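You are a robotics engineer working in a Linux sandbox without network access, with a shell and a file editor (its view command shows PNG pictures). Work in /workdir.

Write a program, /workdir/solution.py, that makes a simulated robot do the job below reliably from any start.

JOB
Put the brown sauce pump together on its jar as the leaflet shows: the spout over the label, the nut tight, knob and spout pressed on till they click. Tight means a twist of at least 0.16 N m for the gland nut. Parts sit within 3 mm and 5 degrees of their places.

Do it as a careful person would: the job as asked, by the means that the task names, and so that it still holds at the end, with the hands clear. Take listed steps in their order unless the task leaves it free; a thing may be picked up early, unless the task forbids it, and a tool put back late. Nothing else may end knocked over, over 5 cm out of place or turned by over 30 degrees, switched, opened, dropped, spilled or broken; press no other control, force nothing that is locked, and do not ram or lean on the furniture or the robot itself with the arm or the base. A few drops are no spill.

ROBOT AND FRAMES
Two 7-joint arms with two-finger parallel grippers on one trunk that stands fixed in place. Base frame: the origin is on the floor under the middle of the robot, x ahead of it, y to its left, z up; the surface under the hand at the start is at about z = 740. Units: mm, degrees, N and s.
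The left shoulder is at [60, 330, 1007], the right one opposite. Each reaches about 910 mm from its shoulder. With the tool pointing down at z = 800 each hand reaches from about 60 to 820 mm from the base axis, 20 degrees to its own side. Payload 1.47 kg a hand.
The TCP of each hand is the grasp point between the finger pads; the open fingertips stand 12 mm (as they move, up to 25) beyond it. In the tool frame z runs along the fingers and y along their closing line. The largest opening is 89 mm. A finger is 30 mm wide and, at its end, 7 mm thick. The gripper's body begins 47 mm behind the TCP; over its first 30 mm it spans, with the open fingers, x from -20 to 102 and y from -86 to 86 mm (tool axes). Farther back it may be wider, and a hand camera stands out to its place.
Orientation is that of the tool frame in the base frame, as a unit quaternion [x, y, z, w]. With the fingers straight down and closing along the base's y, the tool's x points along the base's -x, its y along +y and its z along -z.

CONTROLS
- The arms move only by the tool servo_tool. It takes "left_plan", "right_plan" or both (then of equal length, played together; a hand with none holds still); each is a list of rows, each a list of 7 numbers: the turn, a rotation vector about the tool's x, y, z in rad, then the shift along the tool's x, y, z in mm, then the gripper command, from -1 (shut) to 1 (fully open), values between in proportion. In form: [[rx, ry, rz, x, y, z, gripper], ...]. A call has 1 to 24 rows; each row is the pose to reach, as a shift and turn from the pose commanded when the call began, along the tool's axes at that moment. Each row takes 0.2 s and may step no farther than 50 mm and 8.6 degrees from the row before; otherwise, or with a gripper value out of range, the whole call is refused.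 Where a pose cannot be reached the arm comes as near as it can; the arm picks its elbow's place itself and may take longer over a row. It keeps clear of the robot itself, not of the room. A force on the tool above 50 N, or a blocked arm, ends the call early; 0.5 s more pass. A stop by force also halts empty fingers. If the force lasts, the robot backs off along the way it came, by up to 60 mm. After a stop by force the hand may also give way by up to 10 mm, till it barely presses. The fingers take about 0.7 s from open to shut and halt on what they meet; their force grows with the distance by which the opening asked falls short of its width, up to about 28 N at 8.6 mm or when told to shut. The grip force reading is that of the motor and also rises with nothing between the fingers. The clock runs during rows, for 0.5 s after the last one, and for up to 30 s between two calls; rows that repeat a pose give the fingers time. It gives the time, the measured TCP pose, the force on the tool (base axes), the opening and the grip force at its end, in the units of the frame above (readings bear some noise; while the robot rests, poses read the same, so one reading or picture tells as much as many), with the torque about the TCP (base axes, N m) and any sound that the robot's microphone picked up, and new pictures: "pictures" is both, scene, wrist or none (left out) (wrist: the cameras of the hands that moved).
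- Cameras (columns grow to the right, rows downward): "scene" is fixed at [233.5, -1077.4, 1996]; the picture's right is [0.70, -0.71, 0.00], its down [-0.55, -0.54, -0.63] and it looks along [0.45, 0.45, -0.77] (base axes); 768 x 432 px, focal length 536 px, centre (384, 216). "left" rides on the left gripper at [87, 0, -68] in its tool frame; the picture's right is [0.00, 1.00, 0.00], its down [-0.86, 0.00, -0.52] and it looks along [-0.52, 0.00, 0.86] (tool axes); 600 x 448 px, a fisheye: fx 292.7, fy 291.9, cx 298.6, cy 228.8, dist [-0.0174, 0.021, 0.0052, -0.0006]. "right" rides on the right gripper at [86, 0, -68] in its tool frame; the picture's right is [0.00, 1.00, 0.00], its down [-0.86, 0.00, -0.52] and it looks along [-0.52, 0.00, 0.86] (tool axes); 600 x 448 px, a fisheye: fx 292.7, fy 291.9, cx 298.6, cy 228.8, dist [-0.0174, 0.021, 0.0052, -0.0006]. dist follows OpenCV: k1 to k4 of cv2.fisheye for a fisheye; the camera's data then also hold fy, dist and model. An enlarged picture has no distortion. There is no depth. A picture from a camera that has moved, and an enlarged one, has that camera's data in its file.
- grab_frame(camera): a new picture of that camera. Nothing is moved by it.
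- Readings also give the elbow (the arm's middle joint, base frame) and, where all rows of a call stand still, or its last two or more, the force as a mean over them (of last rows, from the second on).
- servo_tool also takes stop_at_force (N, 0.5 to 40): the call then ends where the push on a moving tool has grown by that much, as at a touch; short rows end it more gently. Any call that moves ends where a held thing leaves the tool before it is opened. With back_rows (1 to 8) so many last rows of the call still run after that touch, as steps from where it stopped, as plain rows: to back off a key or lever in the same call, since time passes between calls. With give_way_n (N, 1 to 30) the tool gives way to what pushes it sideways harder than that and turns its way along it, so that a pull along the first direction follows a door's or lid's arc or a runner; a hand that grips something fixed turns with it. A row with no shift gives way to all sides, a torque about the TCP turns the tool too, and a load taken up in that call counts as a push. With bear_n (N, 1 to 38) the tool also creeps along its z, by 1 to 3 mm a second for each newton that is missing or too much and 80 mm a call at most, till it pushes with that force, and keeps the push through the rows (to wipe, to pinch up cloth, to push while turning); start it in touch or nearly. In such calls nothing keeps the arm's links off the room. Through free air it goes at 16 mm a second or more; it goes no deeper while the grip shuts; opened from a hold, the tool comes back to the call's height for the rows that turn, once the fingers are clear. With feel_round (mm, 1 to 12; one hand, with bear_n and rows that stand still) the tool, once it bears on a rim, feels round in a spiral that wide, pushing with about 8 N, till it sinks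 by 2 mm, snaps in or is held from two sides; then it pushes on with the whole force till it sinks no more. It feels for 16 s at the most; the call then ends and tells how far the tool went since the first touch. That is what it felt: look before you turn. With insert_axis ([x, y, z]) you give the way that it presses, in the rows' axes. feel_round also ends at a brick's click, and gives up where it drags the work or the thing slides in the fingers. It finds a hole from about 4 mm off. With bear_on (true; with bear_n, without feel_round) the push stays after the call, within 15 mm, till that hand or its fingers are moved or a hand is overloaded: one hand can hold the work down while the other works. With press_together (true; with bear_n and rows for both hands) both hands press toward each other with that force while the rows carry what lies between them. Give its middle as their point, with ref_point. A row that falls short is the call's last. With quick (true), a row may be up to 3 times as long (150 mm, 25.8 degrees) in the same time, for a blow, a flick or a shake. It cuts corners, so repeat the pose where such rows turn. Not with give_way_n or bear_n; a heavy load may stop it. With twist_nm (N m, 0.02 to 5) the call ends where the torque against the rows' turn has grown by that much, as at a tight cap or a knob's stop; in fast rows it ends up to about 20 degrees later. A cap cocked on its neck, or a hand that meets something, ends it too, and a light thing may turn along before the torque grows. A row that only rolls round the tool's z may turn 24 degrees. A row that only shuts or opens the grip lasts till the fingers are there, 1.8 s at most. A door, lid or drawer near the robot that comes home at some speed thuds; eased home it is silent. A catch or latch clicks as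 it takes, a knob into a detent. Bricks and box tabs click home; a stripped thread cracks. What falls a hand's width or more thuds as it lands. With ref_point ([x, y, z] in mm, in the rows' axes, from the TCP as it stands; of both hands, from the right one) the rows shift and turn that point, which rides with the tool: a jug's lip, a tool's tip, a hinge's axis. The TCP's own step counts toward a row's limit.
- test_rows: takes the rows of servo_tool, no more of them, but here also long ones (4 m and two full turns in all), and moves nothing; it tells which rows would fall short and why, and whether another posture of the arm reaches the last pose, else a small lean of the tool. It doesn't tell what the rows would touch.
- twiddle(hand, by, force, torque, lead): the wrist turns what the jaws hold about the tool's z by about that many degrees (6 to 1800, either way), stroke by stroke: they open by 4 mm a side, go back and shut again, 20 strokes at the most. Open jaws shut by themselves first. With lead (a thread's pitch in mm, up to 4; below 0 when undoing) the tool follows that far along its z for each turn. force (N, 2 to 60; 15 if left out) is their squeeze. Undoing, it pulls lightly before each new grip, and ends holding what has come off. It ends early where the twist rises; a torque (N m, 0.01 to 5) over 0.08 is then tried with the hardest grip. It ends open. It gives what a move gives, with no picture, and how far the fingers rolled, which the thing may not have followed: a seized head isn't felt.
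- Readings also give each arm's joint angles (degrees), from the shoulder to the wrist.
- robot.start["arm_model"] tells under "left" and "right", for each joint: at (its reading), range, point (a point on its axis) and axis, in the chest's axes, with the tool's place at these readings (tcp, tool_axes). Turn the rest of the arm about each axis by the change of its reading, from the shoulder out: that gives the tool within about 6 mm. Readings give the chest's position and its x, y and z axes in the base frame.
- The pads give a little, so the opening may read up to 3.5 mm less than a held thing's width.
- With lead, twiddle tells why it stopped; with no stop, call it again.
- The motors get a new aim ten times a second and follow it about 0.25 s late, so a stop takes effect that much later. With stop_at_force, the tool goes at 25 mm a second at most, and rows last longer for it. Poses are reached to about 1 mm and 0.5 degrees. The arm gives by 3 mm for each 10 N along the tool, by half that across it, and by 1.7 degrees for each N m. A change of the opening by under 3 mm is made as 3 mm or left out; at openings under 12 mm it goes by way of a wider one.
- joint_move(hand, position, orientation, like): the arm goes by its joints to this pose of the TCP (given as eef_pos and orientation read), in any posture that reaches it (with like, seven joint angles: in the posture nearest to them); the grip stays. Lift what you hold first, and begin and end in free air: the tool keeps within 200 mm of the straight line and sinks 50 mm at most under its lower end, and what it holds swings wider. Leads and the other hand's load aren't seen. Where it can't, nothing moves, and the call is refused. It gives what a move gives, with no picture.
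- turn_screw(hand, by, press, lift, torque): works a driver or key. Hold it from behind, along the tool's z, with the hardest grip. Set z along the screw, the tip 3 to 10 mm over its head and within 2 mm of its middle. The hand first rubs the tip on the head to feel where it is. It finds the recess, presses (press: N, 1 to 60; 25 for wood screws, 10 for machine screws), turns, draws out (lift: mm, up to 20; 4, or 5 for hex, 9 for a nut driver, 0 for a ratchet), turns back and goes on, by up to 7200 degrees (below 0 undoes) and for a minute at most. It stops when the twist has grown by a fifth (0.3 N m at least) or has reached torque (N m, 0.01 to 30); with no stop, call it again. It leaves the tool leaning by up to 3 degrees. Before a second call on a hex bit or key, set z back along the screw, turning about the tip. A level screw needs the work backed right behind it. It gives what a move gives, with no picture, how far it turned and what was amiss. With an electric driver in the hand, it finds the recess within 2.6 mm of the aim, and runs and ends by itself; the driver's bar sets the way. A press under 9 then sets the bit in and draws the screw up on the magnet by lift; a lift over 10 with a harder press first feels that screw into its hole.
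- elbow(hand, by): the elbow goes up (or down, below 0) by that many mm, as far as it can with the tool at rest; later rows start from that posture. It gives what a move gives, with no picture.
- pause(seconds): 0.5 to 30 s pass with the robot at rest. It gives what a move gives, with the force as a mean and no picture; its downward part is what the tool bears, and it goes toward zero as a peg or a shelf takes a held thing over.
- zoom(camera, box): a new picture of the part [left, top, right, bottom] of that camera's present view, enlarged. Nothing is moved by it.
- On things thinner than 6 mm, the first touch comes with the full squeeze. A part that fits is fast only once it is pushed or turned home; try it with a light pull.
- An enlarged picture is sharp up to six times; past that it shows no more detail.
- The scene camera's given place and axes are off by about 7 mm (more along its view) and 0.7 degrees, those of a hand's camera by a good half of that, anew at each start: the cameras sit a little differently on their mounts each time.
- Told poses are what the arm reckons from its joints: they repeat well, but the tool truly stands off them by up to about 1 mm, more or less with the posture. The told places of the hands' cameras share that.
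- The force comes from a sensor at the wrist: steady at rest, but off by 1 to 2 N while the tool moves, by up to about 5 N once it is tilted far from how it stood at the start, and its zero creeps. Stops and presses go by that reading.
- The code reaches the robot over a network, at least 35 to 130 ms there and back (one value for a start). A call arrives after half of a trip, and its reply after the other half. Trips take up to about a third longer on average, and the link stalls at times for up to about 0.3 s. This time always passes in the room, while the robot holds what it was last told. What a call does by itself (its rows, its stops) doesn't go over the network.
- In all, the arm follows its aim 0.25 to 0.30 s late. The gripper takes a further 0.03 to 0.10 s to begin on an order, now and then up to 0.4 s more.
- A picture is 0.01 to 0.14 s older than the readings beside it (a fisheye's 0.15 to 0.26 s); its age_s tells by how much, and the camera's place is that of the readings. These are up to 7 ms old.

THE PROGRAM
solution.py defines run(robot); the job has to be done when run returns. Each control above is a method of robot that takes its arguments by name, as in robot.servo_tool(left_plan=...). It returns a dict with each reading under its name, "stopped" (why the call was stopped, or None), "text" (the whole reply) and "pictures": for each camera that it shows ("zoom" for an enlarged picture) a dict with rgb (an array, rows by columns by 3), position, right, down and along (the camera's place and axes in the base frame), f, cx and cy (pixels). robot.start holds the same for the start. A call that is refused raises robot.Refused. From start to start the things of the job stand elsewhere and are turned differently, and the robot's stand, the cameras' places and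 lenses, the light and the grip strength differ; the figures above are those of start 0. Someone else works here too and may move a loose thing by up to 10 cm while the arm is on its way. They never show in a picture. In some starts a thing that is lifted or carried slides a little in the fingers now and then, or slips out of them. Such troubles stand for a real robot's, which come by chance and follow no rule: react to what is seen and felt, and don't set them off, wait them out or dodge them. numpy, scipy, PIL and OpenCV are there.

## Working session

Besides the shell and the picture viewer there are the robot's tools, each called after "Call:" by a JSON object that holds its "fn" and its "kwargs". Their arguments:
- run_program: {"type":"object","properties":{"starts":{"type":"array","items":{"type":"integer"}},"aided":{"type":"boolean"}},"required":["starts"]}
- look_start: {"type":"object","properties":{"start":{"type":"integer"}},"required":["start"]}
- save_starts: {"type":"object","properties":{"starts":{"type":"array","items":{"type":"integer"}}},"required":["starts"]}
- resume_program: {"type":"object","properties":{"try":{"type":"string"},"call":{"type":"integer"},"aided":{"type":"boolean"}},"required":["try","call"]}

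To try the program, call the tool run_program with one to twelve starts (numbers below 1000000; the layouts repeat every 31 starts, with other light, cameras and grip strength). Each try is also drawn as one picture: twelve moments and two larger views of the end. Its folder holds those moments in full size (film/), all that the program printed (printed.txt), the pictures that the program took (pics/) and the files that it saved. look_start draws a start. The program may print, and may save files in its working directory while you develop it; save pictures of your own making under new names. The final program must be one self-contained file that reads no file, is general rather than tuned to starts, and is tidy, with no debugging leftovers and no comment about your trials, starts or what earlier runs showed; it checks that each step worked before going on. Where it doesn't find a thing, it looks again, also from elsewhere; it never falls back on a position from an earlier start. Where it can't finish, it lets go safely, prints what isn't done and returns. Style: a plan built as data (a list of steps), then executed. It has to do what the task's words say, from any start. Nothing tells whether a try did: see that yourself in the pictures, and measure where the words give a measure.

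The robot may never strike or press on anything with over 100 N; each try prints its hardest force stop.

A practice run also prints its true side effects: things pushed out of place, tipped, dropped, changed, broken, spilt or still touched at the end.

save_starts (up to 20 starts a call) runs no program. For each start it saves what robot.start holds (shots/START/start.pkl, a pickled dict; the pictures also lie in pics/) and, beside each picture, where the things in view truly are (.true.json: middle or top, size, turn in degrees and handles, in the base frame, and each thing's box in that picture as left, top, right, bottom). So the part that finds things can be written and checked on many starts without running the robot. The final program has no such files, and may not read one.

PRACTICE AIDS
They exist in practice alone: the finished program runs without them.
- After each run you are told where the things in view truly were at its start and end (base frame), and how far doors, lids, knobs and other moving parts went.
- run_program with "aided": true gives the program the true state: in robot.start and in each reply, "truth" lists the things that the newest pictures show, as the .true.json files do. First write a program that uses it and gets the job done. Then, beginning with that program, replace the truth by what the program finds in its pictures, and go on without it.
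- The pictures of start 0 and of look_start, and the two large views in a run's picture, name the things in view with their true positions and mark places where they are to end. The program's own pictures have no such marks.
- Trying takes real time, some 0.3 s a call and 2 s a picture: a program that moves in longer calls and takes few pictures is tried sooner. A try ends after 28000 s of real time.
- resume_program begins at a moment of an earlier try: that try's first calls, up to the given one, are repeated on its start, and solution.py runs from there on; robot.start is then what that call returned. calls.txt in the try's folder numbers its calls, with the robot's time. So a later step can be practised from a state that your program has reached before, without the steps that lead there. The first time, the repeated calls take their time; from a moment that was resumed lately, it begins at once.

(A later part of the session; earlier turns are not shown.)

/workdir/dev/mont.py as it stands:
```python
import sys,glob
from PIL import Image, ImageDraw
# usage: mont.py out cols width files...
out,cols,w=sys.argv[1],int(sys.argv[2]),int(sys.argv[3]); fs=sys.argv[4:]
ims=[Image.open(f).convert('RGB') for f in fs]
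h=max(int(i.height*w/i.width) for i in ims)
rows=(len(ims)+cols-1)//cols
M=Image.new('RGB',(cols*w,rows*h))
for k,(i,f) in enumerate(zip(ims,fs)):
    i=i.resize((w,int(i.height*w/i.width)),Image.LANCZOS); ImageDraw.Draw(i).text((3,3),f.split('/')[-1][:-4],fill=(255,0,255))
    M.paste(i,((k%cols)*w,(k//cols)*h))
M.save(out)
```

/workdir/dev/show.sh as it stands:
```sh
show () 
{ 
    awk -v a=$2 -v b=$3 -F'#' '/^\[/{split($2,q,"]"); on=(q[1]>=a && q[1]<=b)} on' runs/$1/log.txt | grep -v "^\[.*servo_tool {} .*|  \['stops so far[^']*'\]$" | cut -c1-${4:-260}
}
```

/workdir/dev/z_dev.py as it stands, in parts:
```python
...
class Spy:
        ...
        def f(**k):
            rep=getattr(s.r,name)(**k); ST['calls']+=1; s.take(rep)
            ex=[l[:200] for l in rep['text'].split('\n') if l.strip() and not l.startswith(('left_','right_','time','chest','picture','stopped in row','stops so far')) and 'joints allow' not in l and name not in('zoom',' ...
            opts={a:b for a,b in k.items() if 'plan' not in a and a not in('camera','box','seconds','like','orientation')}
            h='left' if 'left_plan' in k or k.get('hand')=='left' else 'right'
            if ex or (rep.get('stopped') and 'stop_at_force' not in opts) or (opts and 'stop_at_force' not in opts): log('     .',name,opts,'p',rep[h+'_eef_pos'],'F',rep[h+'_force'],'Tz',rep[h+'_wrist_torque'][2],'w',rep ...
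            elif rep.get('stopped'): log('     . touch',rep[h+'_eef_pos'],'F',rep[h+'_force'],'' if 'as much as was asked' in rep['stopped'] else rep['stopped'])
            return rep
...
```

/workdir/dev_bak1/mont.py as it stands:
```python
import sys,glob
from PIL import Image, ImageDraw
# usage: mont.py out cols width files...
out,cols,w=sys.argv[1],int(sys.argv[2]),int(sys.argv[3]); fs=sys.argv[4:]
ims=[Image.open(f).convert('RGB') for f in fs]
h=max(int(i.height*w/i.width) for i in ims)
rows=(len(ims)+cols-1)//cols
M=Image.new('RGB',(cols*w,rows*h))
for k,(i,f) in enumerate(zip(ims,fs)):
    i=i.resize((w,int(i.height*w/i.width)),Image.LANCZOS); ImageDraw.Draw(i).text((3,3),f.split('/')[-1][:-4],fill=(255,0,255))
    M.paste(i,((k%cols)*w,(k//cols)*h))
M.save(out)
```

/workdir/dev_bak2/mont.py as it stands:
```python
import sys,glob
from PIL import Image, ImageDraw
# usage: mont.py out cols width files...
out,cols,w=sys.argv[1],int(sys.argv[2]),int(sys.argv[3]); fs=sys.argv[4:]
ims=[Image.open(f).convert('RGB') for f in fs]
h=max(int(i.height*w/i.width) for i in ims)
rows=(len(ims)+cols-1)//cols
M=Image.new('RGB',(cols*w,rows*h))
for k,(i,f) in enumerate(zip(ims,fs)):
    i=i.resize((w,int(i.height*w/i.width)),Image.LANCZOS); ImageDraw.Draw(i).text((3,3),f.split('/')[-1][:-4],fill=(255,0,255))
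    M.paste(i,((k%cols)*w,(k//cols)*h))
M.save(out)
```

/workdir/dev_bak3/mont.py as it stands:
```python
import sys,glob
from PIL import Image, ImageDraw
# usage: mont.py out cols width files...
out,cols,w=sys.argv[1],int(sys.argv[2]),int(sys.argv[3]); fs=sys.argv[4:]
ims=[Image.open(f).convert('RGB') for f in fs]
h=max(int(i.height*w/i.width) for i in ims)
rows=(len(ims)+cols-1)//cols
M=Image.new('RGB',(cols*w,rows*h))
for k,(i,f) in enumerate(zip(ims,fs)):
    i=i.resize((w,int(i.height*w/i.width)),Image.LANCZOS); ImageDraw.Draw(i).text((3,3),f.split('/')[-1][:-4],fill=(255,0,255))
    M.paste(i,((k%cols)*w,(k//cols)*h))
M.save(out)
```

Call:
{"fn": "run_program", "kwargs": {"starts": [15,64,43,69,70,71,72,73,74,75,76,77], "aided": true}}

```text
start 15: the program ran to its end; ended at 860 s after 543 calls; force stops 0; side effects: none; picture: runs/042_start15/film.png
truly, at the start (base frame, mm): brown sauce jar middle [678.0, 33.0, 787.0], turned 9.0 degrees; sauce pump lid middle [720.0, 316.0, 774.0], turned -75.0 degrees; barrel seal middle [591.0, -148.0, 765.0], turned -91.0 degrees; pump barrel middle [540.0, 416.0, 797.0], turned 77.0 degrees; valve ball middle [598.0, 252.0, 774.0], turned -75.0 degrees; pump spring middle [688.0, -275.0, 790.0], turned -91.0 degrees; pump plunger middle [778.0, -277.0, 795.0], turned -91.0 degrees; rod guide middle [589.0, -218.0, 768.0], turned -91.0 degrees; gland nut middle [665.0, -170.0, 780.0], turned -91.0 degrees; plunger knob middle [592.0, -286.0, 774.0], turned -91.0 degrees; pump spout middle [754.0, -167.0, 784.0], turned -91.0 degrees; blue peg board middle [689.0, -220.0, 761.0], turned -91.0 degrees
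truly, at the end (base frame, mm): brown sauce jar middle [394.0, 35.0, 787.0], turned -90.0 degrees; sauce pump lid middle [395.0, 37.0, 841.0], turned -90.0 degrees; pump plunger middle [418.0, 37.0, 873.0], turned -90.0 degrees; rod guide middle [418.0, 37.0, 874.0], turned -89.0 degrees; gland nut middle [417.0, 37.0, 867.0], turned -87.0 degrees; plunger knob middle [418.0, 37.0, 925.0], turned -91.0 degrees; pump spout middle [324.0, 37.0, 878.0], turned -91.0 degrees; blue drying board middle [672.0, 323.0, 754.0], turned -75.0 degrees
put the spring in the barrel: the spring has slipped out of the fingers
The pump is put together.

start 64: the program ran to its end; ended at 1014 s after 620 calls; force stops 0; side effects: none; picture: runs/042_start64/film.png
truly, at the start (base frame, mm): brown sauce jar middle [648.0, 131.0, 787.0], turned 171.0 degrees; sauce pump lid middle [674.0, 333.0, 774.0], turned -91.0 degrees; barrel seal middle [521.0, -121.0, 765.0], turned -87.0 degrees; pump barrel middle [502.0, 480.0, 797.0], turned 62.0 degrees; valve ball middle [538.0, 306.0, 774.0], turned -91.0 degrees; pump spring middle [628.0, -241.0, 790.0], turned -87.0 degrees; pump plunger middle [718.0, -236.0, 795.0], turned -87.0 degrees; rod guide middle [525.0, -191.0, 768.0], turned -87.0 degrees; gland nut middle [597.0, -137.0, 780.0], turned -87.0 degrees; plunger knob middle [534.0, -259.0, 774.0], turned -87.0 degrees; pump spout middle [685.0, -127.0, 784.0], turned -87.0 degrees; blue peg board middle [625.0, -186.0, 761.0], turned -87.0 degrees; blue drying board middle [629.0, 354.0, 754.0], turned -91.0 degrees
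truly, at the end (base frame, mm): brown sauce jar middle [394.0, 35.0, 787.0], turned -90.0 degrees; sauce pump lid middle [395.0, 36.0, 841.0], turned -90.0 degrees; pump barrel middle [416.0, 36.0, 815.0], turned 35.0 degrees; valve ball middle [416.0, 36.0, 770.0], turned -88.0 degrees; pump plunger middle [417.0, 37.0, 873.0], turned -88.0 degrees; rod guide middle [417.0, 37.0, 874.0], turned -86.0 degrees; gland nut middle [417.0, 36.0, 867.0], turned -91.0 degrees; plunger knob middle [417.0, 37.0, 925.0], turned -87.0 degrees; pump spout middle [323.0, 37.0, 878.0], turned -91.0 degrees; blue drying board middle [629.0, 354.0, 754.0], turned -91.0 degrees; blue peg board middle [625.0, -186.0, 761.0], turned -87.0 degrees
put the seal in the neck: the seal has slipped out of the fingers
put the seal in the neck: the seal has slipped out of the fingers
hang the barrel in the seal: the barrel has slipped out of the fingers
The pump is put together.

start 43: the program ran to its end; ended at 1390 s after 799 calls; force stops 0; side effects: none; picture: runs/042_start43/film.png
truly, at the start (base frame, mm): brown sauce jar middle [647.0, 128.0, 787.0], turned 58.0 degrees; sauce pump lid middle [705.0, 380.0, 774.0], turned -90.0 degrees; barrel seal middle [517.0, -41.0, 765.0], turned -92.0 degrees; pump barrel middle [503.0, 364.0, 797.0], turned -16.0 degrees; valve ball middle [570.0, 350.0, 774.0], turned -90.0 degrees; pump spring middle [612.0, -170.0, 790.0], turned -92.0 degrees; pump plunger middle [702.0, -174.0, 795.0], turned -92.0 degrees; rod guide middle [514.0, -111.0, 768.0], turned -92.0 degrees; gland nut middle [591.0, -64.0, 780.0], turned -92.0 degrees; plunger knob middle [517.0, -180.0, 774.0], turned -92.0 degrees; pump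 spout middle [680.0, -63.0, 784.0], turned -92.0 degrees; blue peg board middle [614.0, -115.0, 761.0], turned -92.0 degrees; blue drying board middle [660.0, 400.0, 754.0], turned -90.0 degrees
truly, at the end (base frame, mm): brown sauce jar middle [374.0, 46.0, 787.0], turned -90.0 degrees; sauce pump lid middle [375.0, 46.0, 841.0], turned -90.0 degrees; pump plunger middle [397.0, 46.0, 873.0], turned -92.0 degrees; rod guide middle [397.0, 46.0, 874.0], turned -74.0 degrees; gland nut middle [397.0, 46.0, 867.0], turned -91.0 degrees; plunger knob middle [397.0, 46.0, 925.0], turned -64.0 degrees; pump spout middle [303.0, 46.0, 878.0], turned -89.0 degrees; blue drying board middle [660.0, 400.0, 754.0], turned -90.0 degrees
put the seal in the neck: the seal has slipped out of the fingers
press the knob on: the fingers missed the knob
press the spout in: the spout has slipped out of the fingers
press the spout in: the right arm does not reach that far
press the spout in: the right arm does not reach that far
press the spout in: the right arm does not reach that far
The pump is put together.

start 69: the program ran to its end; ended at 832 s after 523 calls; force stops 0; side effects: none; picture: runs/042_start69/film.png
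truly, at the start (base frame, mm): brown sauce jar middle [678.0, 175.0, 787.0], turned 158.0 degrees; sauce pump lid middle [705.0, 380.0, 774.0], turned -90.0 degrees; barrel seal middle [528.0, -26.0, 765.0], turned -91.0 degrees; pump barrel middle [534.0, 564.0, 797.0], turned 41.0 degrees; valve ball middle [570.0, 350.0, 774.0], turned -90.0 degrees; pump spring middle [626.0, -153.0, 790.0], turned -91.0 degrees; pump plunger middle [716.0, -155.0, 795.0], turned -91.0 degrees; rod guide middle [527.0, -96.0, 768.0], turned -91.0 degrees; gland nut middle [603.0, -48.0, 780.0], turned -91.0 degrees; plunger knob middle [531.0, -164.0, 774.0], turned -91.0 degrees; pump spout middle [691.0, -44.0, 784.0], turned -91.0 degrees; blue drying board middle [660.0, 400.0, 754.0], turned -90.0 degrees
truly, at the end (base frame, mm): brown sauce jar middle [376.0, 35.0, 787.0], turned -90.0 degrees; sauce pump lid middle [377.0, 36.0, 841.0], turned -90.0 degrees; barrel seal middle [399.0, 36.0, 852.0], turned -50.0 degrees; pump barrel middle [400.0, 35.0, 815.0], turned 10.0 degrees; valve ball middle [400.0, 35.0, 770.0], turned -61.0 degrees; pump spring middle [400.0, 35.0, 794.0], turned -97.0 degrees; pump plunger middle [400.0, 35.0, 873.0], turned -91.0 degrees; rod guide middle [400.0, 35.0, 874.0], turned -87.0 degrees; gland nut middle [399.0, 36.0, 867.0], turned -88.0 degrees; plunger knob middle [400.0, 35.0, 925.0], turned -91.0 degrees; pump spout middle [305.0, 36.0, 878.0], turned -90.0 degrees; blue drying board middle [660.0, 400.0, 754.0], turned -90.0 degrees
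The pump is put together.

start 70: the program ran to its end; ended at 796 s after 482 calls; force stops 0; side effects: none; picture: runs/042_start70/film.png
truly, at the start (base frame, mm): brown sauce jar middle [590.0, 61.0, 787.0], turned -50.0 degrees; sauce pump lid middle [655.0, 330.0, 774.0], turned -90.0 degrees; barrel seal middle [458.0, -134.0, 765.0], turned -78.0 degrees; pump barrel middle [397.0, 284.0, 797.0], turned -147.0 degrees; valve ball middle [520.0, 300.0, 774.0], turned -90.0 degrees; pump spring middle [581.0, -236.0, 790.0], turned -78.0 degrees; pump plunger middle [669.0, -218.0, 795.0], turned -78.0 degrees; rod guide middle [472.0, -202.0, 768.0], turned -78.0 degrees; gland nut middle [535.0, -138.0, 780.0], turned -78.0 degrees; plunger knob middle [490.0, -268.0, 774.0], turned -78.0 degrees; pump spout middle [621.0, -116.0, 784.0], turned -78.0 degrees; blue peg board middle [570.0, -182.0, 761.0], turned -78.0 degrees
truly, at the end (base frame, mm): brown sauce jar middle [395.0, 36.0, 787.0], turned -89.0 degrees; sauce pump lid middle [395.0, 38.0, 841.0], turned -89.0 degrees; barrel seal middle [418.0, 38.0, 852.0], turned -76.0 degrees; pump barrel middle [417.0, 38.0, 815.0], turned -145.0 degrees; valve ball middle [417.0, 38.0, 770.0], turned -100.0 degrees; pump spring middle [417.0, 38.0, 794.0], turned -88.0 degrees; pump plunger middle [418.0, 38.0, 873.0], turned -78.0 degrees; rod guide middle [418.0, 38.0, 874.0], turned -79.0 degrees; gland nut middle [417.0, 38.0, 867.0], turned 47.0 degrees; plunger knob middle [418.0, 38.0, 925.0], turned -79.0 degrees; pump spout middle [323.0, 37.0, 878.0], turned -89.0 degrees; blue drying board middle [610.0, 350.0, 754.0], turned -90.0 degrees; blue peg board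 middle [570.0, -182.0, 761.0], turned -78.0 degrees
The pump is put together.

start 71: the program ran to its end; ended at 888 s after 552 calls; force stops 0; side effects: none; picture: runs/042_start71/film.png
truly, at the start (base frame, mm): brown sauce jar middle [714.0, 0.0, 787.0], turned -177.0 degrees; sauce pump lid middle [755.0, 230.0, 774.0], turned -90.0 degrees; barrel seal middle [567.0, -189.0, 765.0], turned -91.0 degrees; pump barrel middle [551.0, 347.0, 797.0], turned -118.0 degrees; valve ball middle [620.0, 200.0, 774.0], turned -90.0 degrees; pump spring middle [665.0, -316.0, 790.0], turned -91.0 degrees; pump plunger middle [755.0, -317.0, 795.0], turned -91.0 degrees; rod guide middle [566.0, -259.0, 768.0], turned -91.0 degrees; gland nut middle [642.0, -210.0, 780.0], turned -91.0 degrees; plunger knob middle [570.0, -327.0, 774.0], turned -91.0 degrees; pump spout middle [731.0, -207.0, 784.0], turned -91.0 degrees; blue drying board middle [710.0, 250.0, 754.0], turned -90.0 degrees; blue peg board middle [666.0, -261.0, 761.0], turned -91.0 degrees
truly, at the end (base frame, mm): brown sauce jar middle [396.0, 35.0, 787.0], turned -90.0 degrees; sauce pump lid middle [396.0, 36.0, 841.0], turned -91.0 degrees; barrel seal middle [418.0, 36.0, 852.0], turned -92.0 degrees; pump barrel middle [418.0, 37.0, 815.0], turned -122.0 degrees; valve ball middle [418.0, 37.0, 770.0], turned -93.0 degrees; pump spring middle [417.0, 37.0, 794.0], turned -113.0 degrees; pump plunger middle [418.0, 36.0, 873.0], turned -89.0 degrees; rod guide middle [418.0, 37.0, 874.0], turned -92.0 degrees; gland nut middle [418.0, 36.0, 867.0], turned -94.0 degrees; plunger knob middle [418.0, 36.0, 925.0], turned -87.0 degrees; pump spout middle [324.0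, 37.0, 878.0], turned -90.0 degrees; blue peg board middle [666.0, -261.0, 761.0], turned -91.0 degrees
The pump is put together.

start 72: the program ran to its end; ended at 936 s after 581 calls; force stops 0; side effects: none; picture: runs/042_start72/film.png
truly, at the start (base frame, mm): brown sauce jar middle [710.0, 105.0, 787.0], turned 32.0 degrees; sauce pump lid middle [755.0, 330.0, 774.0], turned -90.0 degrees; barrel seal middle [597.0, -64.0, 765.0], turned -103.0 degrees; pump barrel middle [435.0, 282.0, 797.0], turned 167.0 degrees; valve ball middle [620.0, 300.0, 774.0], turned -90.0 degrees; pump spring middle [667.0, -208.0, 790.0], turned -103.0 degrees; pump plunger middle [754.0, -228.0, 795.0], turned -103.0 degrees; rod guide middle [581.0, -132.0, 768.0], turned -103.0 degrees; gland nut middle [666.0, -100.0, 780.0], turned -103.0 degrees; plunger knob middle [571.0, -200.0, 774.0], turned -103.0 degrees; pump spout middle [753.0, -115.0, 784.0], turned -103.0 degrees
truly, at the end (base frame, mm): brown sauce jar middle [395.0, 35.0, 787.0], turned -90.0 degrees; sauce pump lid middle [395.0, 37.0, 841.0], turned -90.0 degrees; pump plunger middle [417.0, 37.0, 873.0], turned -103.0 degrees; rod guide middle [417.0, 37.0, 874.0], turned -64.0 degrees; gland nut middle [417.0, 37.0, 867.0], turned -97.0 degrees; plunger knob middle [417.0, 37.0, 925.0], turned -83.0 degrees; pump spout middle [324.0, 37.0, 878.0], turned -90.0 degrees; blue drying board middle [710.0, 350.0, 754.0], turned -90.0 degrees
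stand the jar ready: the fingers met something above the jar
press the knob on: the knob has slipped out of the fingers
The pump is put together.

start 73: the program ran to its end; ended at 750 s after 496 calls; force stops 0; side effects: none; picture: runs/042_start73/film.png
truly, at the start (base frame, mm): brown sauce jar middle [645.0, 53.0, 787.0], turned -1.0 degrees; sauce pump lid middle [651.0, 274.0, 774.0], turned -90.0 degrees; barrel seal middle [475.0, -132.0, 765.0], turned -84.0 degrees; pump barrel middle [394.0, 366.0, 797.0], turned 112.0 degrees; valve ball middle [516.0, 245.0, 774.0], turned -90.0 degrees; pump spring middle [587.0, -246.0, 790.0], turned -84.0 degrees; pump plunger middle [677.0, -237.0, 795.0], turned -84.0 degrees; rod guide middle [482.0, -202.0, 768.0], turned -84.0 degrees; gland nut middle [552.0, -144.0, 780.0], turned -84.0 degrees; plunger knob middle [494.0, -269.0, 774.0], turned -84.0 degrees; pump spout middle [639.0, -130.0, 784.0], turned -84.0 degrees; blue peg board middle [582.0, -191.0, 761.0], turned -84.0 degrees; blue drying board middle [607.0, 294.0, 754.0], turned -90.0 degrees
truly, at the end (base frame, mm): brown sauce jar middle [395.0, 35.0, 787.0], turned -90.0 degrees; sauce pump lid middle [394.0, 36.0, 841.0], turned -90.0 degrees; barrel seal middle [416.0, 36.0, 852.0], turned -92.0 degrees; pump barrel middle [416.0, 36.0, 815.0], turned 100.0 degrees; valve ball middle [416.0, 36.0, 770.0], turned 28.0 degrees; pump spring middle [416.0, 36.0, 794.0], turned -106.0 degrees; pump plunger middle [416.0, 36.0, 873.0], turned -85.0 degrees; rod guide middle [416.0, 37.0, 874.0], turned -64.0 degrees; gland nut middle [416.0, 36.0, 867.0], turned 55.0 degrees; plunger knob middle [416.0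, 36.0, 925.0], turned -84.0 degrees; pump spout middle [323.0, 36.0, 878.0], turned -90.0 degrees; blue drying board middle [607.0, 294.0, 754.0], turned -90.0 degrees; blue peg board middle [582.0, -191.0, 761.0], turned -84.0 degrees
The pump is put together.

start 74: the program ran to its end; ended at 774 s after 485 calls; force stops 0; side effects: none; picture: runs/042_start74/film.png
truly, at the start (base frame, mm): brown sauce jar middle [647.0, 128.0, 787.0], turned 58.0 degrees; sauce pump lid middle [705.0, 380.0, 774.0], turned -90.0 degrees; barrel seal middle [517.0, -41.0, 765.0], turned -92.0 degrees; pump barrel middle [503.0, 364.0, 797.0], turned -16.0 degrees; valve ball middle [570.0, 350.0, 774.0], turned -90.0 degrees; pump spring middle [612.0, -170.0, 790.0], turned -92.0 degrees; pump plunger middle [702.0, -173.0, 795.0], turned -92.0 degrees; rod guide middle [514.0, -111.0, 768.0], turned -92.0 degrees; gland nut middle [591.0, -64.0, 780.0], turned -92.0 degrees; plunger knob middle [517.0, -179.0, 774.0], turned -92.0 degrees; pump spout middle [680.0, -62.0, 784.0], turned -92.0 degrees; blue peg board middle [614.0, -115.0, 761.0], turned -92.0 degrees
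truly, at the end (base frame, mm): brown sauce jar middle [373.0, 37.0, 787.0], turned -92.0 degrees; sauce pump lid middle [374.0, 37.0, 841.0], turned -92.0 degrees; barrel seal middle [396.0, 37.0, 852.0], turned 51.0 degrees; pump barrel middle [397.0, 37.0, 815.0], turned -27.0 degrees; valve ball middle [397.0, 37.0, 770.0], turned -100.0 degrees; pump spring middle [397.0, 37.0, 794.0], turned -94.0 degrees; pump plunger middle [397.0, 37.0, 873.0], turned -94.0 degrees; rod guide middle [397.0, 37.0, 874.0], turned -91.0 degrees; gland nut middle [396.0, 37.0, 867.0], turned -90.0 degrees; plunger knob middle [397.0, 37.0, 925.0], turned -93.0 degrees; pump spout middle [303.0, 39.0, 878.0], turned -92.0 degrees; blue drying board middle [660.0, 400.0, 754.0], turned -90.0 degrees
The pump is put together.

start 75: the program ran to its end; ended at 800 s after 514 calls; force stops 0; side effects: none; picture: runs/042_start75/film.png
truly, at the start (base frame, mm): brown sauce jar middle [588.0, 58.0, 787.0], turned -77.0 degrees; sauce pump lid middle [652.0, 337.0, 774.0], turned -90.0 degrees; barrel seal middle [483.0, -132.0, 765.0], turned -82.0 degrees; pump barrel middle [450.0, 416.0, 797.0], turned -85.0 degrees; valve ball middle [517.0, 307.0, 774.0], turned -90.0 degrees; pump spring middle [599.0, -243.0, 790.0], turned -82.0 degrees; pump plunger middle [689.0, -231.0, 795.0], turned -82.0 degrees; rod guide middle [493.0, -202.0, 768.0], turned -82.0 degrees; gland nut middle [560.0, -142.0, 780.0], turned -82.0 degrees; plunger knob middle [507.0, -268.0, 774.0], turned -82.0 degrees; pump spout middle [648.0, -125.0, 784.0], turned -82.0 degrees; blue peg board middle [592.0, -188.0, 761.0], turned -82.0 degrees; blue drying board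 middle [607.0, 357.0, 754.0], turned -90.0 degrees
truly, at the end (base frame, mm): brown sauce jar middle [395.0, 36.0, 787.0], turned -89.0 degrees; sauce pump lid middle [396.0, 36.0, 841.0], turned -89.0 degrees; barrel seal middle [418.0, 36.0, 852.0], turned -87.0 degrees; pump barrel middle [418.0, 36.0, 815.0], turned -103.0 degrees; valve ball middle [418.0, 36.0, 770.0], turned -118.0 degrees; pump spring middle [418.0, 36.0, 794.0], turned -100.0 degrees; pump plunger middle [418.0, 36.0, 873.0], turned -82.0 degrees; rod guide middle [419.0, 36.0, 874.0], turned -85.0 degrees; gland nut middle [418.0, 36.0, 867.0], turned -77.0 degrees; plunger knob middle [418.0, 36.0, 925.0], turned -82.0 degrees; pump spout middle [324.0, 34.0, 878.0], turned -88.0 degrees; blue drying board middle [607.0, 357.0, 754.0], turned -90.0 degrees; blue peg board middle [592.0, -188.0, 761.0], turned -82.0 degrees
The pump is put together.

start 76: the program ran to its end; ended at 744 s after 476 calls; force stops 0; side effects: none; picture: runs/042_start76/film.png
truly, at the start (base frame, mm): brown sauce jar middle [606.0, 210.0, 787.0], turned -149.0 degrees; sauce pump lid middle [655.0, 430.0, 774.0], turned -90.0 degrees; barrel seal middle [487.0, 50.0, 765.0], turned -107.0 degrees; pump barrel middle [396.0, 417.0, 797.0], turned 114.0 degrees; valve ball middle [520.0, 400.0, 774.0], turned -90.0 degrees; pump spring middle [547.0, -99.0, 790.0], turned -107.0 degrees; pump plunger middle [633.0, -125.0, 795.0], turned -107.0 degrees; rod guide middle [467.0, -17.0, 768.0], turned -107.0 degrees; gland nut middle [553.0, 9.0, 780.0], turned -107.0 degrees; plunger knob middle [452.0, -83.0, 774.0], turned -107.0 degrees; pump spout middle [639.0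, -12.0, 784.0], turned -107.0 degrees
truly, at the end (base frame, mm): brown sauce jar middle [374.0, 155.0, 787.0], turned -91.0 degrees; sauce pump lid middle [375.0, 155.0, 841.0], turned -91.0 degrees; barrel seal middle [398.0, 154.0, 852.0], turned 54.0 degrees; pump barrel middle [398.0, 154.0, 815.0], turned 93.0 degrees; valve ball middle [398.0, 154.0, 770.0], turned -127.0 degrees; pump spring middle [398.0, 154.0, 794.0], turned -105.0 degrees; pump plunger middle [398.0, 154.0, 873.0], turned -110.0 degrees; rod guide middle [398.0, 154.0, 874.0], turned -68.0 degrees; gland nut middle [397.0, 155.0, 867.0], turned -102.0 degrees; plunger knob middle [398.0, 154.0, 925.0], turned -107.0 degrees; pump spout middle [304.0, 157.0, 878.0], turned -91.0 degrees; blue drying board middle [610.0, 450.0, 754.0], turned -90.0 degrees
The pump is put together.

start 77: the program ran to its end; ended at 763 s after 472 calls; force stops 0; side effects: none; picture: runs/042_start77/film.png
truly, at the start (base frame, mm): brown sauce jar middle [678.0, 33.0, 787.0], turned 9.0 degrees; sauce pump lid middle [720.0, 316.0, 774.0], turned -75.0 degrees; barrel seal middle [591.0, -148.0, 765.0], turned -91.0 degrees; pump barrel middle [540.0, 416.0, 797.0], turned 77.0 degrees; valve ball middle [598.0, 252.0, 774.0], turned -75.0 degrees; pump spring middle [688.0, -275.0, 790.0], turned -91.0 degrees; pump plunger middle [778.0, -277.0, 795.0], turned -91.0 degrees; rod guide middle [589.0, -218.0, 768.0], turned -91.0 degrees; gland nut middle [665.0, -170.0, 780.0], turned -91.0 degrees; plunger knob middle [592.0, -286.0, 774.0], turned -91.0 degrees; pump spout middle [754.0, -167.0, 784.0], turned -91.0 degrees
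truly, at the end (base frame, mm): brown sauce jar middle [393.0, 36.0, 787.0], turned -89.0 degrees; sauce pump lid middle [394.0, 36.0, 841.0], turned -89.0 degrees; barrel seal middle [415.0, 34.0, 858.0], turned -84.0 degrees; pump barrel middle [540.0, 416.0, 797.0], turned 77.0 degrees; valve ball middle [598.0, 252.0, 774.0], turned -75.0 degrees; pump spring middle [688.0, -275.0, 790.0], turned -91.0 degrees; pump plunger middle [778.0, -277.0, 795.0], turned -91.0 degrees; rod guide middle [589.0, -218.0, 768.0], turned -91.0 degrees; gland nut middle [665.0, -170.0, 780.0], turned -91.0 degrees; plunger knob middle [592.0, -286.0, 774.0], turned -91.0 degrees; pump spout middle [754.0, -167.0, 784.0], turned -91.0 degrees; blue drying board middle [672.0, 323.0, 754.0], turned -75.0 degrees
put the seal in the neck: the seal has slipped out of the fingers
put the seal in the neck: the seal is not to be seen
put the seal in the neck: the seal is not to be seen
put the seal in the neck: the seal is not to be seen
put the seal in the neck: the seal is not to be seen
put the seal in the neck: the seal is not to be seen
Not done: put the seal in the neck; hang the barrel in the seal; drop the ball in the barrel; put the spring in the barrel; stand the plunger on the spring; slide the guide down the rod; set the nut on the neck; tighten the nut; press the knob on; press the spout in; take the hands away
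```

```bash
cd /workdir && python3 dev/sm.py 042 | cut -c1-190 | head -130
```

```text
##### 042_start15
[338 #223] drop the ball in the barrel | held v26 0.63 tilt 3
[364 #252]    lies_in_barrel ball True [3, 96, 50, 52]
[382 #264] put the spring in the barrel | .  {} p [650.1, -232.8, 865.1] F [0.4, 0.0, 0.0]  w 0.0 | stopped in row 8 (right hand): the held thing left the tool; the commanded pose is now the
[409 #281]    lies_in_barrel spring False [88, 92, 49, 44]
[427 #296]    examine v36 spring at [ 660. -244. 790.] -> OK [ 659.5 -242.8 789.5] tilt 0 sup 0.78 n 626 TRUE [659.0, -243.0, 790.0] tilt 0 4s
[479 #325]    lies_in_barrel spring True [5, 3, 137, 43]
[860 #543] END
   touches seal:1
##### 042_start43
[199 #120] lay the lid on the jar | held v13 0.44 tilt 6
[290 #182]    examine v21 seal at [487. -21. 765.] -> OK [486.6 -20.9 765.2] tilt 0 sup 0.97 n 779 TRUE [487.0, -21.0, 765.0] tilt 0 4s
[425 #263] drop the ball in the barrel | held v31 0.48 tilt 0
[448 #286]    lies_in_barrel ball True [1, 92, 46, 39]
[571 #389]    lies_in_barrel spring True [0, 2, 142, 35]
[849 #533] !! SETBACK the fingers missed the knob
[889 #559]    examine v63 knob at [ 524. -182. 774.] -> none [ 524.4 -179.5 773.8] tilt 0 sup 0.01 n 348 TRUE [578.0, -119.0, 774.0] tilt 0 1s
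[914 #574]    examine v65 knob at [ 579. -118. 774.] -> OK [ 577.7 -119.2 773.8] tilt 0 sup 0.96 n 348 TRUE [578.0, -119.0, 774.0] tilt 0 9s
[1008 #640] press the spout in | .  {} p [664.1, -54.6, 859.8] F [-0.1, 0.2, 0.6]  w 0.0 | stopped in row 4 (right hand): the held thing left the tool; the commanded pose is now the measured
[1064 #670]    examine v75 spout at [664. -39. 768.] -> OK [662.2 -38.6 768.4] tilt 96 sup 0.79 n 944 TRUE [661.0, -38.0, 768.0] tilt 96 23s
[1064 #670]    side_grip right yaw -50 hold [11. 0. 20.4] lean -21 -> 75
[1090 #671] press the spout in | .  {} p [658.7, -43.1, 989.9] F [-0.1, 0.3, 0.2]  w 27.5 | ['right hand out of reach, approached as far as the arm can: row 9 (row 9: the arm is stretched; s
[1090 #671] !! SETBACK the right arm does not reach that far
[1130 #697]    examine v79 spout at [662. -39. 768.] -> OK [662.4 -38.7 768. ] tilt 96 sup 0.77 n 945 TRUE [661.0, -38.0, 768.0] tilt 96 25s
[1130 #697]    side_grip right yaw -51 hold [11. 0. 22.2] lean -28 -> 68
[1157 #698] press the spout in | .  {} p [658.1, -46.0, 990.4] F [-0.1, 0.0, 0.3]  w 28.4 | ['right hand out of reach, approached as far as the arm can: row 7 (row 7: the arm is stretched; s
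[1157 #698] !! SETBACK the right arm does not reach that far
[1198 #724]    examine v83 spout at [663. -39. 768.] -> OK [662.1 -38.6 768.4] tilt 96 sup 0.78 n 945 TRUE [661.0, -38.0, 768.0] tilt 96 25s
[1198 #724]    side_grip right yaw -50 hold [11. 0. 20.4] lean -21 -> 75
[1225 #725] press the spout in | .  {} p [660.3, -41.9, 990.2] F [-0.5, 0.6, 0.6]  w 27.5 | ['right hand out of reach, approached as far as the arm can: row 9 (row 9: the arm is stretched; s
[1225 #725] !! SETBACK the right arm does not reach that far
[1270 #752]    examine v87 spout at [662. -39. 768.] -> OK [662. -38.5 768.4] tilt 96 sup 0.76 n 945 TRUE [661.0, -38.0, 768.0] tilt 96 27s
[1270 #752]    side_grip right yaw -50 hold [11. -0. 20.6] lean -28 -> 68
[1332 #766] press the spout in | held v88 0.40 tilt 6
[1390 #799] END
   touches ball:1 spring:11 knob:2
##### 042_start64
[225 #146] put the seal in the neck | .  {} p [521.5, -120.8, 839.5] F [-0.3, 0.1, -0.2]  w 0.0 | stopped in row 4 (right hand): the held thing left the tool; the commanded pose is now the m
[268 #173]    examine v20 seal at [ 519. -118. 765.] -> OK [527.2 -94.1 762.6] tilt 161 sup 0.60 n 1133 TRUE [527.0, -92.0, 765.0] tilt 180 3s
[268 #173]    side_grip right yaw -258 hold [-0. 0. 23.5] lean 0 -> 75
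[298 #189] put the seal in the neck | .  {} p [527.5, -93.6, 788.1] F [0.5, 0.3, 0.1]  w 24.0 | stopped in row 1 (right hand): the held thing left the tool; the commanded pose is now the mea
[306 #192] put the seal in the neck | .  {} p [419.3, -114.4, 842.8] F [0.0, 0.3, -0.2]  w 0.0 | stopped in row 3 (right hand): the held thing left the tool; the commanded pose is now the me
[356 #227]    examine v27 seal at [494. 26. 745.] -> OK [493.4 27.1 745.2] tilt 0 sup 0.89 n 618 TRUE [493.0, 27.0, 745.0] tilt 0 3s
[425 #274] hang the barrel in the seal | .  {} p [501.9, 480.0, 900.9] F [-0.7, 0.5, 0.2]  w 0.0 | stopped in row 4 (left hand): the held thing left the tool; the commanded pose is now the m
[461 #300]    examine v35 barrel at [502. 480. 798.] -> OK [501.4 480.8 797.5] tilt 0 sup 0.79 n 1349 TRUE [501.0, 481.0, 797.0] tilt 0 16s
[572 #364]    lies_in_barrel ball True [2, 100, 55, 51]
[624 #401]    lies_in_barrel spring True [8, 3, 100, 60]
[984 #597] press the spout in | held v75 0.89 tilt 3
[1014 #620] END
   touches 
##### 042_start69
[386 #253] drop the ball in the barrel | held v26 0.55 tilt 1
[401 #267]    lies_in_barrel ball True [3, 103, 58, 40]
[447 #297]    lies_in_barrel spring True [3, 4, 168, 62]
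[832 #523] END
   touches seal:1
##### 042_start70
[267 #179] hang the barrel in the seal | held v18 0.50 tilt 0
[340 #233]    lies_in_barrel ball True [5, 74, 44, 45]
[397 #271]    lies_in_barrel spring True [1, 8, 156, 33]
[796 #482] END
   touches seal:2
##### 042_start71
[164 #91] lay the lid on the jar | held v10 0.37 tilt 7
[384 #257] drop the ball in the barrel | held v23 0.64 tilt 3
[405 #277]    lies_in_barrel ball True [3, 89, 49, 52]
[464 #317]    lies_in_barrel spring True [6, 3, 98, 46]
[888 #552] END
   touches lid:7
##### 042_start72
[128 #79] !! SETBACK the fingers met something above the jar
[251 #157] lay the lid on the jar | held v19 0.33 tilt 11
[409 #269] drop the ball in the barrel | held v32 0.65 tilt 3
[424 #284]    lies_in_barrel ball True [3, 83, 39, 41]
[478 #322]    lies_in_barrel spring True [3, 3, 155, 41]
[760 #472] press the knob on | .  {} p [569.7, -198.3, 827.7] F [-0.3, -0.1, -0.2]  w 0.0 | stopped in row 1 (right hand): the held thing left the tool; the commanded pose is now the measure
[802 #498]    examine v64 knob at [ 568. -202. 774.] -> OK [ 570.8 -204.4 773.8] tilt 0 sup 0.96 n 348 TRUE [571.0, -204.0, 774.0] tilt 0 9s
[836 #509] press the knob on | held v65 0.75 tilt 5
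[936 #581] END
   touches barrel:1
##### 042_start73
[323 #240] drop the ball in the barrel | held v23 0.74 tilt 5
[336 #254]    lies_in_barrel ball True [3, 84, 45, 37]
[386 #291]    lies_in_barrel spring True [4, 9, 120, 43]
[750 #496] END
   touches barrel:6
##### 042_start74
[344 #218] drop the ball in the barrel | held v26 0.73 tilt 4
[357 #232]    lies_in_barrel ball True [7, 105, 61, 50]
[410 #273]    lies_in_barrel spring True [6, 5, 163, 59]
[774 #485] END
   touches 
##### 042_start75
[326 #225] drop the ball in the barrel | held v23 0.66 tilt 3
[346 #245]    lies_in_barrel ball True [0, 84, 44, 35]
[392 #275]    lies_in_barrel spring True [2, 3, 162, 42]
[800 #514] END
   touches barrel:1 guide:2
##### 042_start76
[292 #190] drop the ball in the barrel | held v23 0.75 tilt 3
[309 #208]    lies_in_barrel ball True [3, 118, 68, 51]
[366 #250]    lies_in_barrel spring True [4, 10, 65, 39]
[744 #476] END
   touches spring:2
##### 042_start77
[199 #116] lay the lid on the jar | held v13 0.44 tilt 11
[260 #161] put the seal in the neck | . touch [416.3, 36.5, 896.4] F [0.3, -0.2, -0.2] stopped in row 5 (right hand): the held thing left the tool; the commanded pose is now the measured one
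[298 #187]    examine v22 seal at [417. 36. 854.] -> none [416.7 34.9 853.5] tilt 0 sup 0.48 n 778 TRUE [415.0, 34.0, 858.0] tilt 28 4s
[361 #223] !! SETBACK the seal is not to be seen
[397 #249]    examine v35 seal at [417. 36. 854.] -> none [417. 35.4 849.3] tilt 9 sup 0.50 n 595 TRUE [415.0, 34.0, 858.0] tilt 28 5s
[461 #284] !! SETBACK the seal is not to be seen
[497 #310]    examine v48 seal at [417. 37. 854.] -> none [418.1 33.6 851.8] tilt 13 sup 0.54 n 582 TRUE [415.0, 34.0, 858.0] tilt 28 4s
[557 #345] !! SETBACK the seal is not to be seen
[593 #371]    examine v61 seal at [417. 36. 854.] -> none [416.8 35.4 849.4] tilt 9 sup 0.50 n 575 TRUE [415.0, 34.0, 858.0] tilt 28 4s
[656 #407] !! SETBACK the seal is not to be seen
[693 #433]    examine v74 seal at [417. 37. 854.] -> none [416.6 35.5 849.1] tilt 9 sup 0.52 n 551 TRUE [415.0, 34.0, 858.0] tilt 28 4s
[756 #468] !! SETBACK the seal is not to be seen
[763 #472] END
   touches 
```

```bash
cd /workdir && grep "out of reach" runs/042_start43/log.txt | cut -c1-330; grep "close_on.*spout" runs/042_start43/log.txt | cut -c1-200; . dev/show.sh; show 042_start77 140 165 | cut -c1-220; show 042_start64 180 195 | cut -c1-220; python3 dev/mont.py /tmp/m.png 2 800 runs/042_start77/v022*.jpg runs/042_start77/v035*.jpg runs/042_start64/v020*.jpg; python3 -c "
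import cv2,glob,numpy as np
fs=sorted(glob.glob('runs/042_start77/pics/*zoom.png'),key=lambda f:int(f.split('/')[-1].split('_')[0]))[-4:]
a=cv2.imread('/tmp/m.png'); b=np.hstack([cv2.resize(cv2.imread(f),(400,400)) for f in fs]); cv2.imwrite('/tmp/m.png',np.vstack([a,b]))"
```

```text
[1090 #671]      . servo_tool {} p [658.7, -43.1, 989.9] F [-0.1, 0.3, 0.2] Tz -0.02 w 27.5 |  ['right hand out of reach, approached as far as the arm can: row 9 (row 9: the arm is stretched; short by 5.0 mm and 6.0 degrees)']
[1157 #698]      . servo_tool {} p [658.1, -46.0, 990.4] F [-0.1, 0.0, 0.3] Tz -0.02 w 28.4 |  ['right hand out of reach, approached as far as the arm can: row 7 (row 7: the arm is stretched; short by 3.0 mm and 3.0 degrees)']
[1225 #725]      . servo_tool {} p [660.3, -41.9, 990.2] F [-0.5, 0.6, 0.6] Tz -0.01 w 27.5 |  ['right hand out of reach, approached as far as the arm can: row 9 (row 9: the arm is stretched; short by 4.0 mm and 3.0 degrees)']
[1006 #638]    close_on right spout w 10.0 yaw -182 lean 8 reach 54 err [-0.1 -0.   0.4] F [-0.4  0.7 -0.2] J [26. 48. -3. 72. -1. 53. 26.]
[1313 #760]    close_on right spout w 10.0 yaw -50 lean 28 reach 40 err [0.4 1.4 2.5] F [-0.9  1.   2.7] J [ 58.  64. -41.  65.  10.  57. -97.]
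[239 #148]    open_to 40 -> w 39.5 sq 0.1 p [ 592.1 -149.1  791.6] F [ 0.2 -0.1  0. ]
[240 #149]    open_to 34 -> w 34.4 sq 0.3 p [ 592.1 -149.1  791.7] F [ 0.3 -0.2  0.3]
[241 #150]    open_to 28 -> w 28.8 sq 1.2 p [ 592.1 -149.   791.9] F [0.4 0.1 0.5]
[242 #151]    open_to 22 -> w 21.6 sq 1.6 p [ 592.1 -149.1  791.8] F [-0.5 -0.3  2.7]
[243 #152]    open_to 0 -> w 16.5 sq 25.7 p [ 591.9 -149.1  792. ] F [-0.3 -0.4  2.6]
[243 #152]    close_on right seal w 16.5 yaw -20 lean 0 reach 158 err [ 0.  -0.1  0.5] F [-0.3 -0.4  2.6] J [  38.   33.  -22.  105.   16.   45. -152.]
[256 #157]    v17 recognise lid sup 0.76 n 461 p [394.6  36.  827.8] yaw -89.7 d [-0.5 -0.3  0.8] [ 0.  0. -0.] TRUE [394.0, 36.0] z[827.0, 855.0] yaw -89.0 tilt 0
[256 #157]    v17 recognise lid sup 0.34 n 461 p [394.4  33.1 825.7] yaw -93.5 d [ 0.9  1.4 -1.3] [0.  0.  2.1] TRUE [394.0, 36.0] z[827.0, 855.0] yaw -89.0 tilt 0
[257 #159]    v18 see_host lid sup 0.88 n 222 p [394.3  36.  827.8] yaw -89.7 d [-0.3 -0.   0. ] [0. 0. 0.] TRUE [394.0, 36.0] z[827.0, 855.0] yaw -89.0 tilt 0
[260 #161]      . touch [416.3, 36.5, 896.4] F [0.3, -0.2, -0.2] stopped in row 5 (right hand): the held thing left the tool; the commanded pose is now the measured one
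[260 #161] !! SETBACK the seal has slipped out of the fingers
[260 #162]   WORLD seal [591.0, -148.0] z[760.0, 771.0] yaw -91.0 tilt 0 -> [414.0, 35.0] z[841.0, 876.0] yaw -84.0 tilt 31
[265 #164] == put the seal in the neck
[294 #186]    open_to 40 -> w 40.0 sq 0.1 p [527.2 -94.4 786.2] F [ 0.   0.1 -0.2]
[295 #187]    open_to 34 -> w 34.0 sq 0.5 p [527.2 -94.4 786.3] F [ 0.1  0.2 -0.2]
[296 #188]    open_to 28 -> w 28.4 sq 3.0 p [527.8 -93.9 787.6] F [-0.3 -0.2  3.5]
[298 #189]      . servo_tool {} p [527.5, -93.6, 788.1] F [0.5, 0.3, 0.1] Tz 0.0 w 24.0 | stopped in row 1 (right hand): the held thing left the tool; the commanded pose is now the measured one []
[298 #189]    open_to 22 -> w 24.0 sq 3.9 p [527.5 -93.6 788.1] F [0.5 0.3 0.1]
[300 #190]    open_to 0 -> w 16.7 sq 28.9 p [527.5 -93.7 789.1] F [-1.1 -0.5  2.6]
[300 #190]    close_on right seal w 16.7 yaw -258 lean 0 reach 197 err [0.2 0.3 2.8] F [-1.1 -0.5  2.6] J [ 15.  25.  13. 116.  -9.  40. 111.]
[306 #192]      . servo_tool {} p [419.3, -114.4, 842.8] F [0.0, 0.3, -0.2] Tz -0.01 w 0.0 | stopped in row 3 (right hand): the held thing left the tool; the commanded pose is now the measured one []
[306 #192] !! SETBACK the seal has slipped out of the fingers
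[306 #193]   WORLD seal [527.0, -92.0] z[760.0, 771.0] yaw 56.0 tilt 180 -> [511.0, 22.0] z[737.0, 769.0] yaw -100.0 tilt 37
[310 #195] == put the seal in the neck
```

View /tmp/m.png

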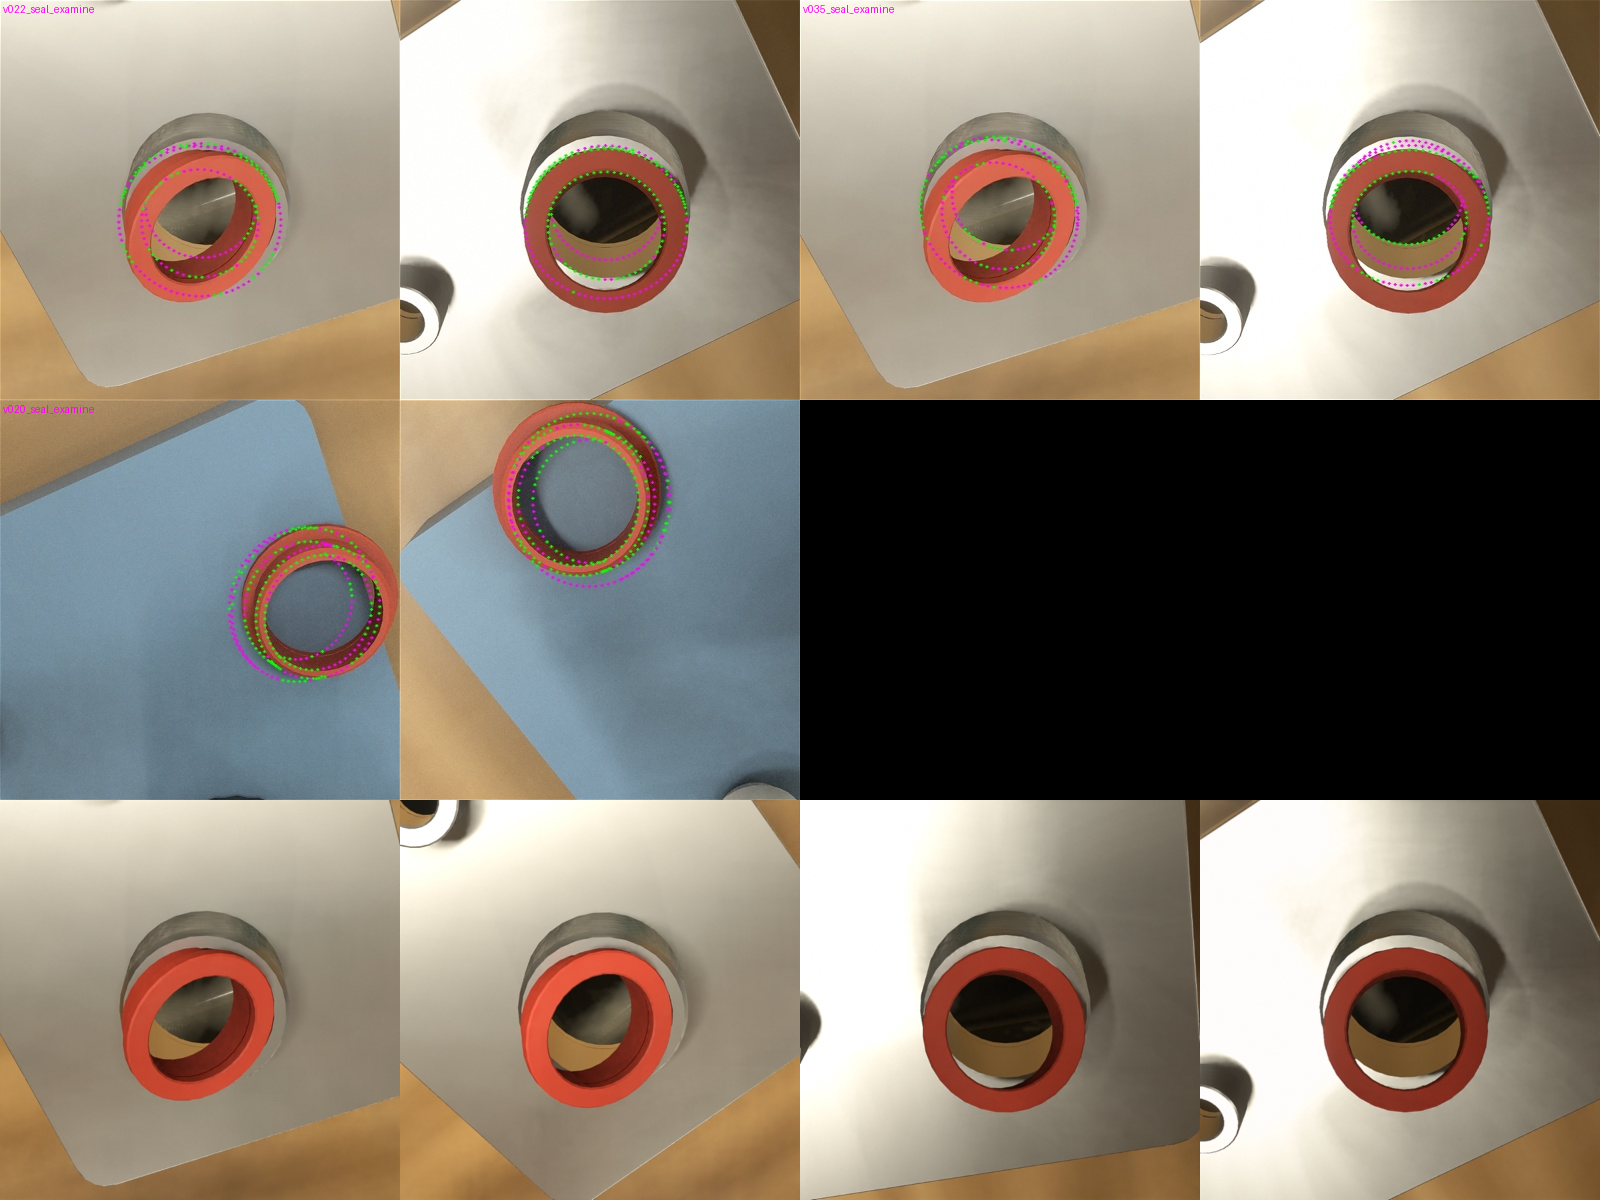

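```bash
cd /workdir && python3 dev/mont.py /tmp/m.png 4 450 runs/042_start77/v017*.jpg runs/042_start77/v018*.jpg $(for s in 15 69 70; do ls runs/042_start$s/v*lid_see_host.jpg | head -1; done) $(for s in 15 69 70; do ls runs/042_start$s/v*lid_recognise.jpg | sed -n 2p; done); for f in runs/0{26,28,33,34,35,42}_*/log.txt; do awk -v f=$f '/close_on/{split($1,a,"["); t0=a[2]; n=$5" "$6} /SETBACK.*slipped/{split($1,a,"["); printf "%s:%s %ds; ", substr(f,6,11), n, a[2]-t0}' $f; done
```

```text
028_start15:knob w 4s; 028_start17:plunger w 3s; 028_start33:lid w 3s; 028_start34:barrel w 3s; 028_start38:barrel w 4s; 028_start43:barrel w 1s; 028_start43:spout w 3s; 033_start0/:barrel w 11s; 033_start0/:spring w 8s; 033_start0/:knob w 7s; 033_start2/:lid w 9s; 033_start4/:barrel w 8s; 033_start4/:ball w 6s; 033_start5/:lid w 10s; 033_start5/:seal w 10s; 033_start5/:ball w 11s; 034_start1/:plunger w 9s; 034_start1/:rod guide 8s; 034_start1/:spout w 10s; 034_start3/:barrel w 15s; 034_start6/:lid w 6s; 034_start6/:barrel w 12s; 034_start7/:barrel w 5s; 034_start7/:gland nut 6s; 034_start8/:gland nut 14s; 034_start9/:seal w 16s; 034_start9/:spring w 9s; 034_start9/:plunger w 6s; 034_start9/:gland nut 10s; 034_start9/:spout w 14s; 035_start15:spout w 4s; 035_start17:gland nut 4s; 035_start33:seal w 5s; 035_start38:barrel w 11s; 035_start43:seal w 10s; 035_start43:seal w 6s; 035_start63:plunger w 1s; 035_start64:spout w 4s; 042_start15:spring w 4s; 042_start43:seal w 5s; 042_start43:spout w 2s; 042_start64:seal w 3s; 042_start64:seal w 6s; 042_start64:barrel w 1s; 042_start72:knob w 2s; 042_start77:seal w 17s; 
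```

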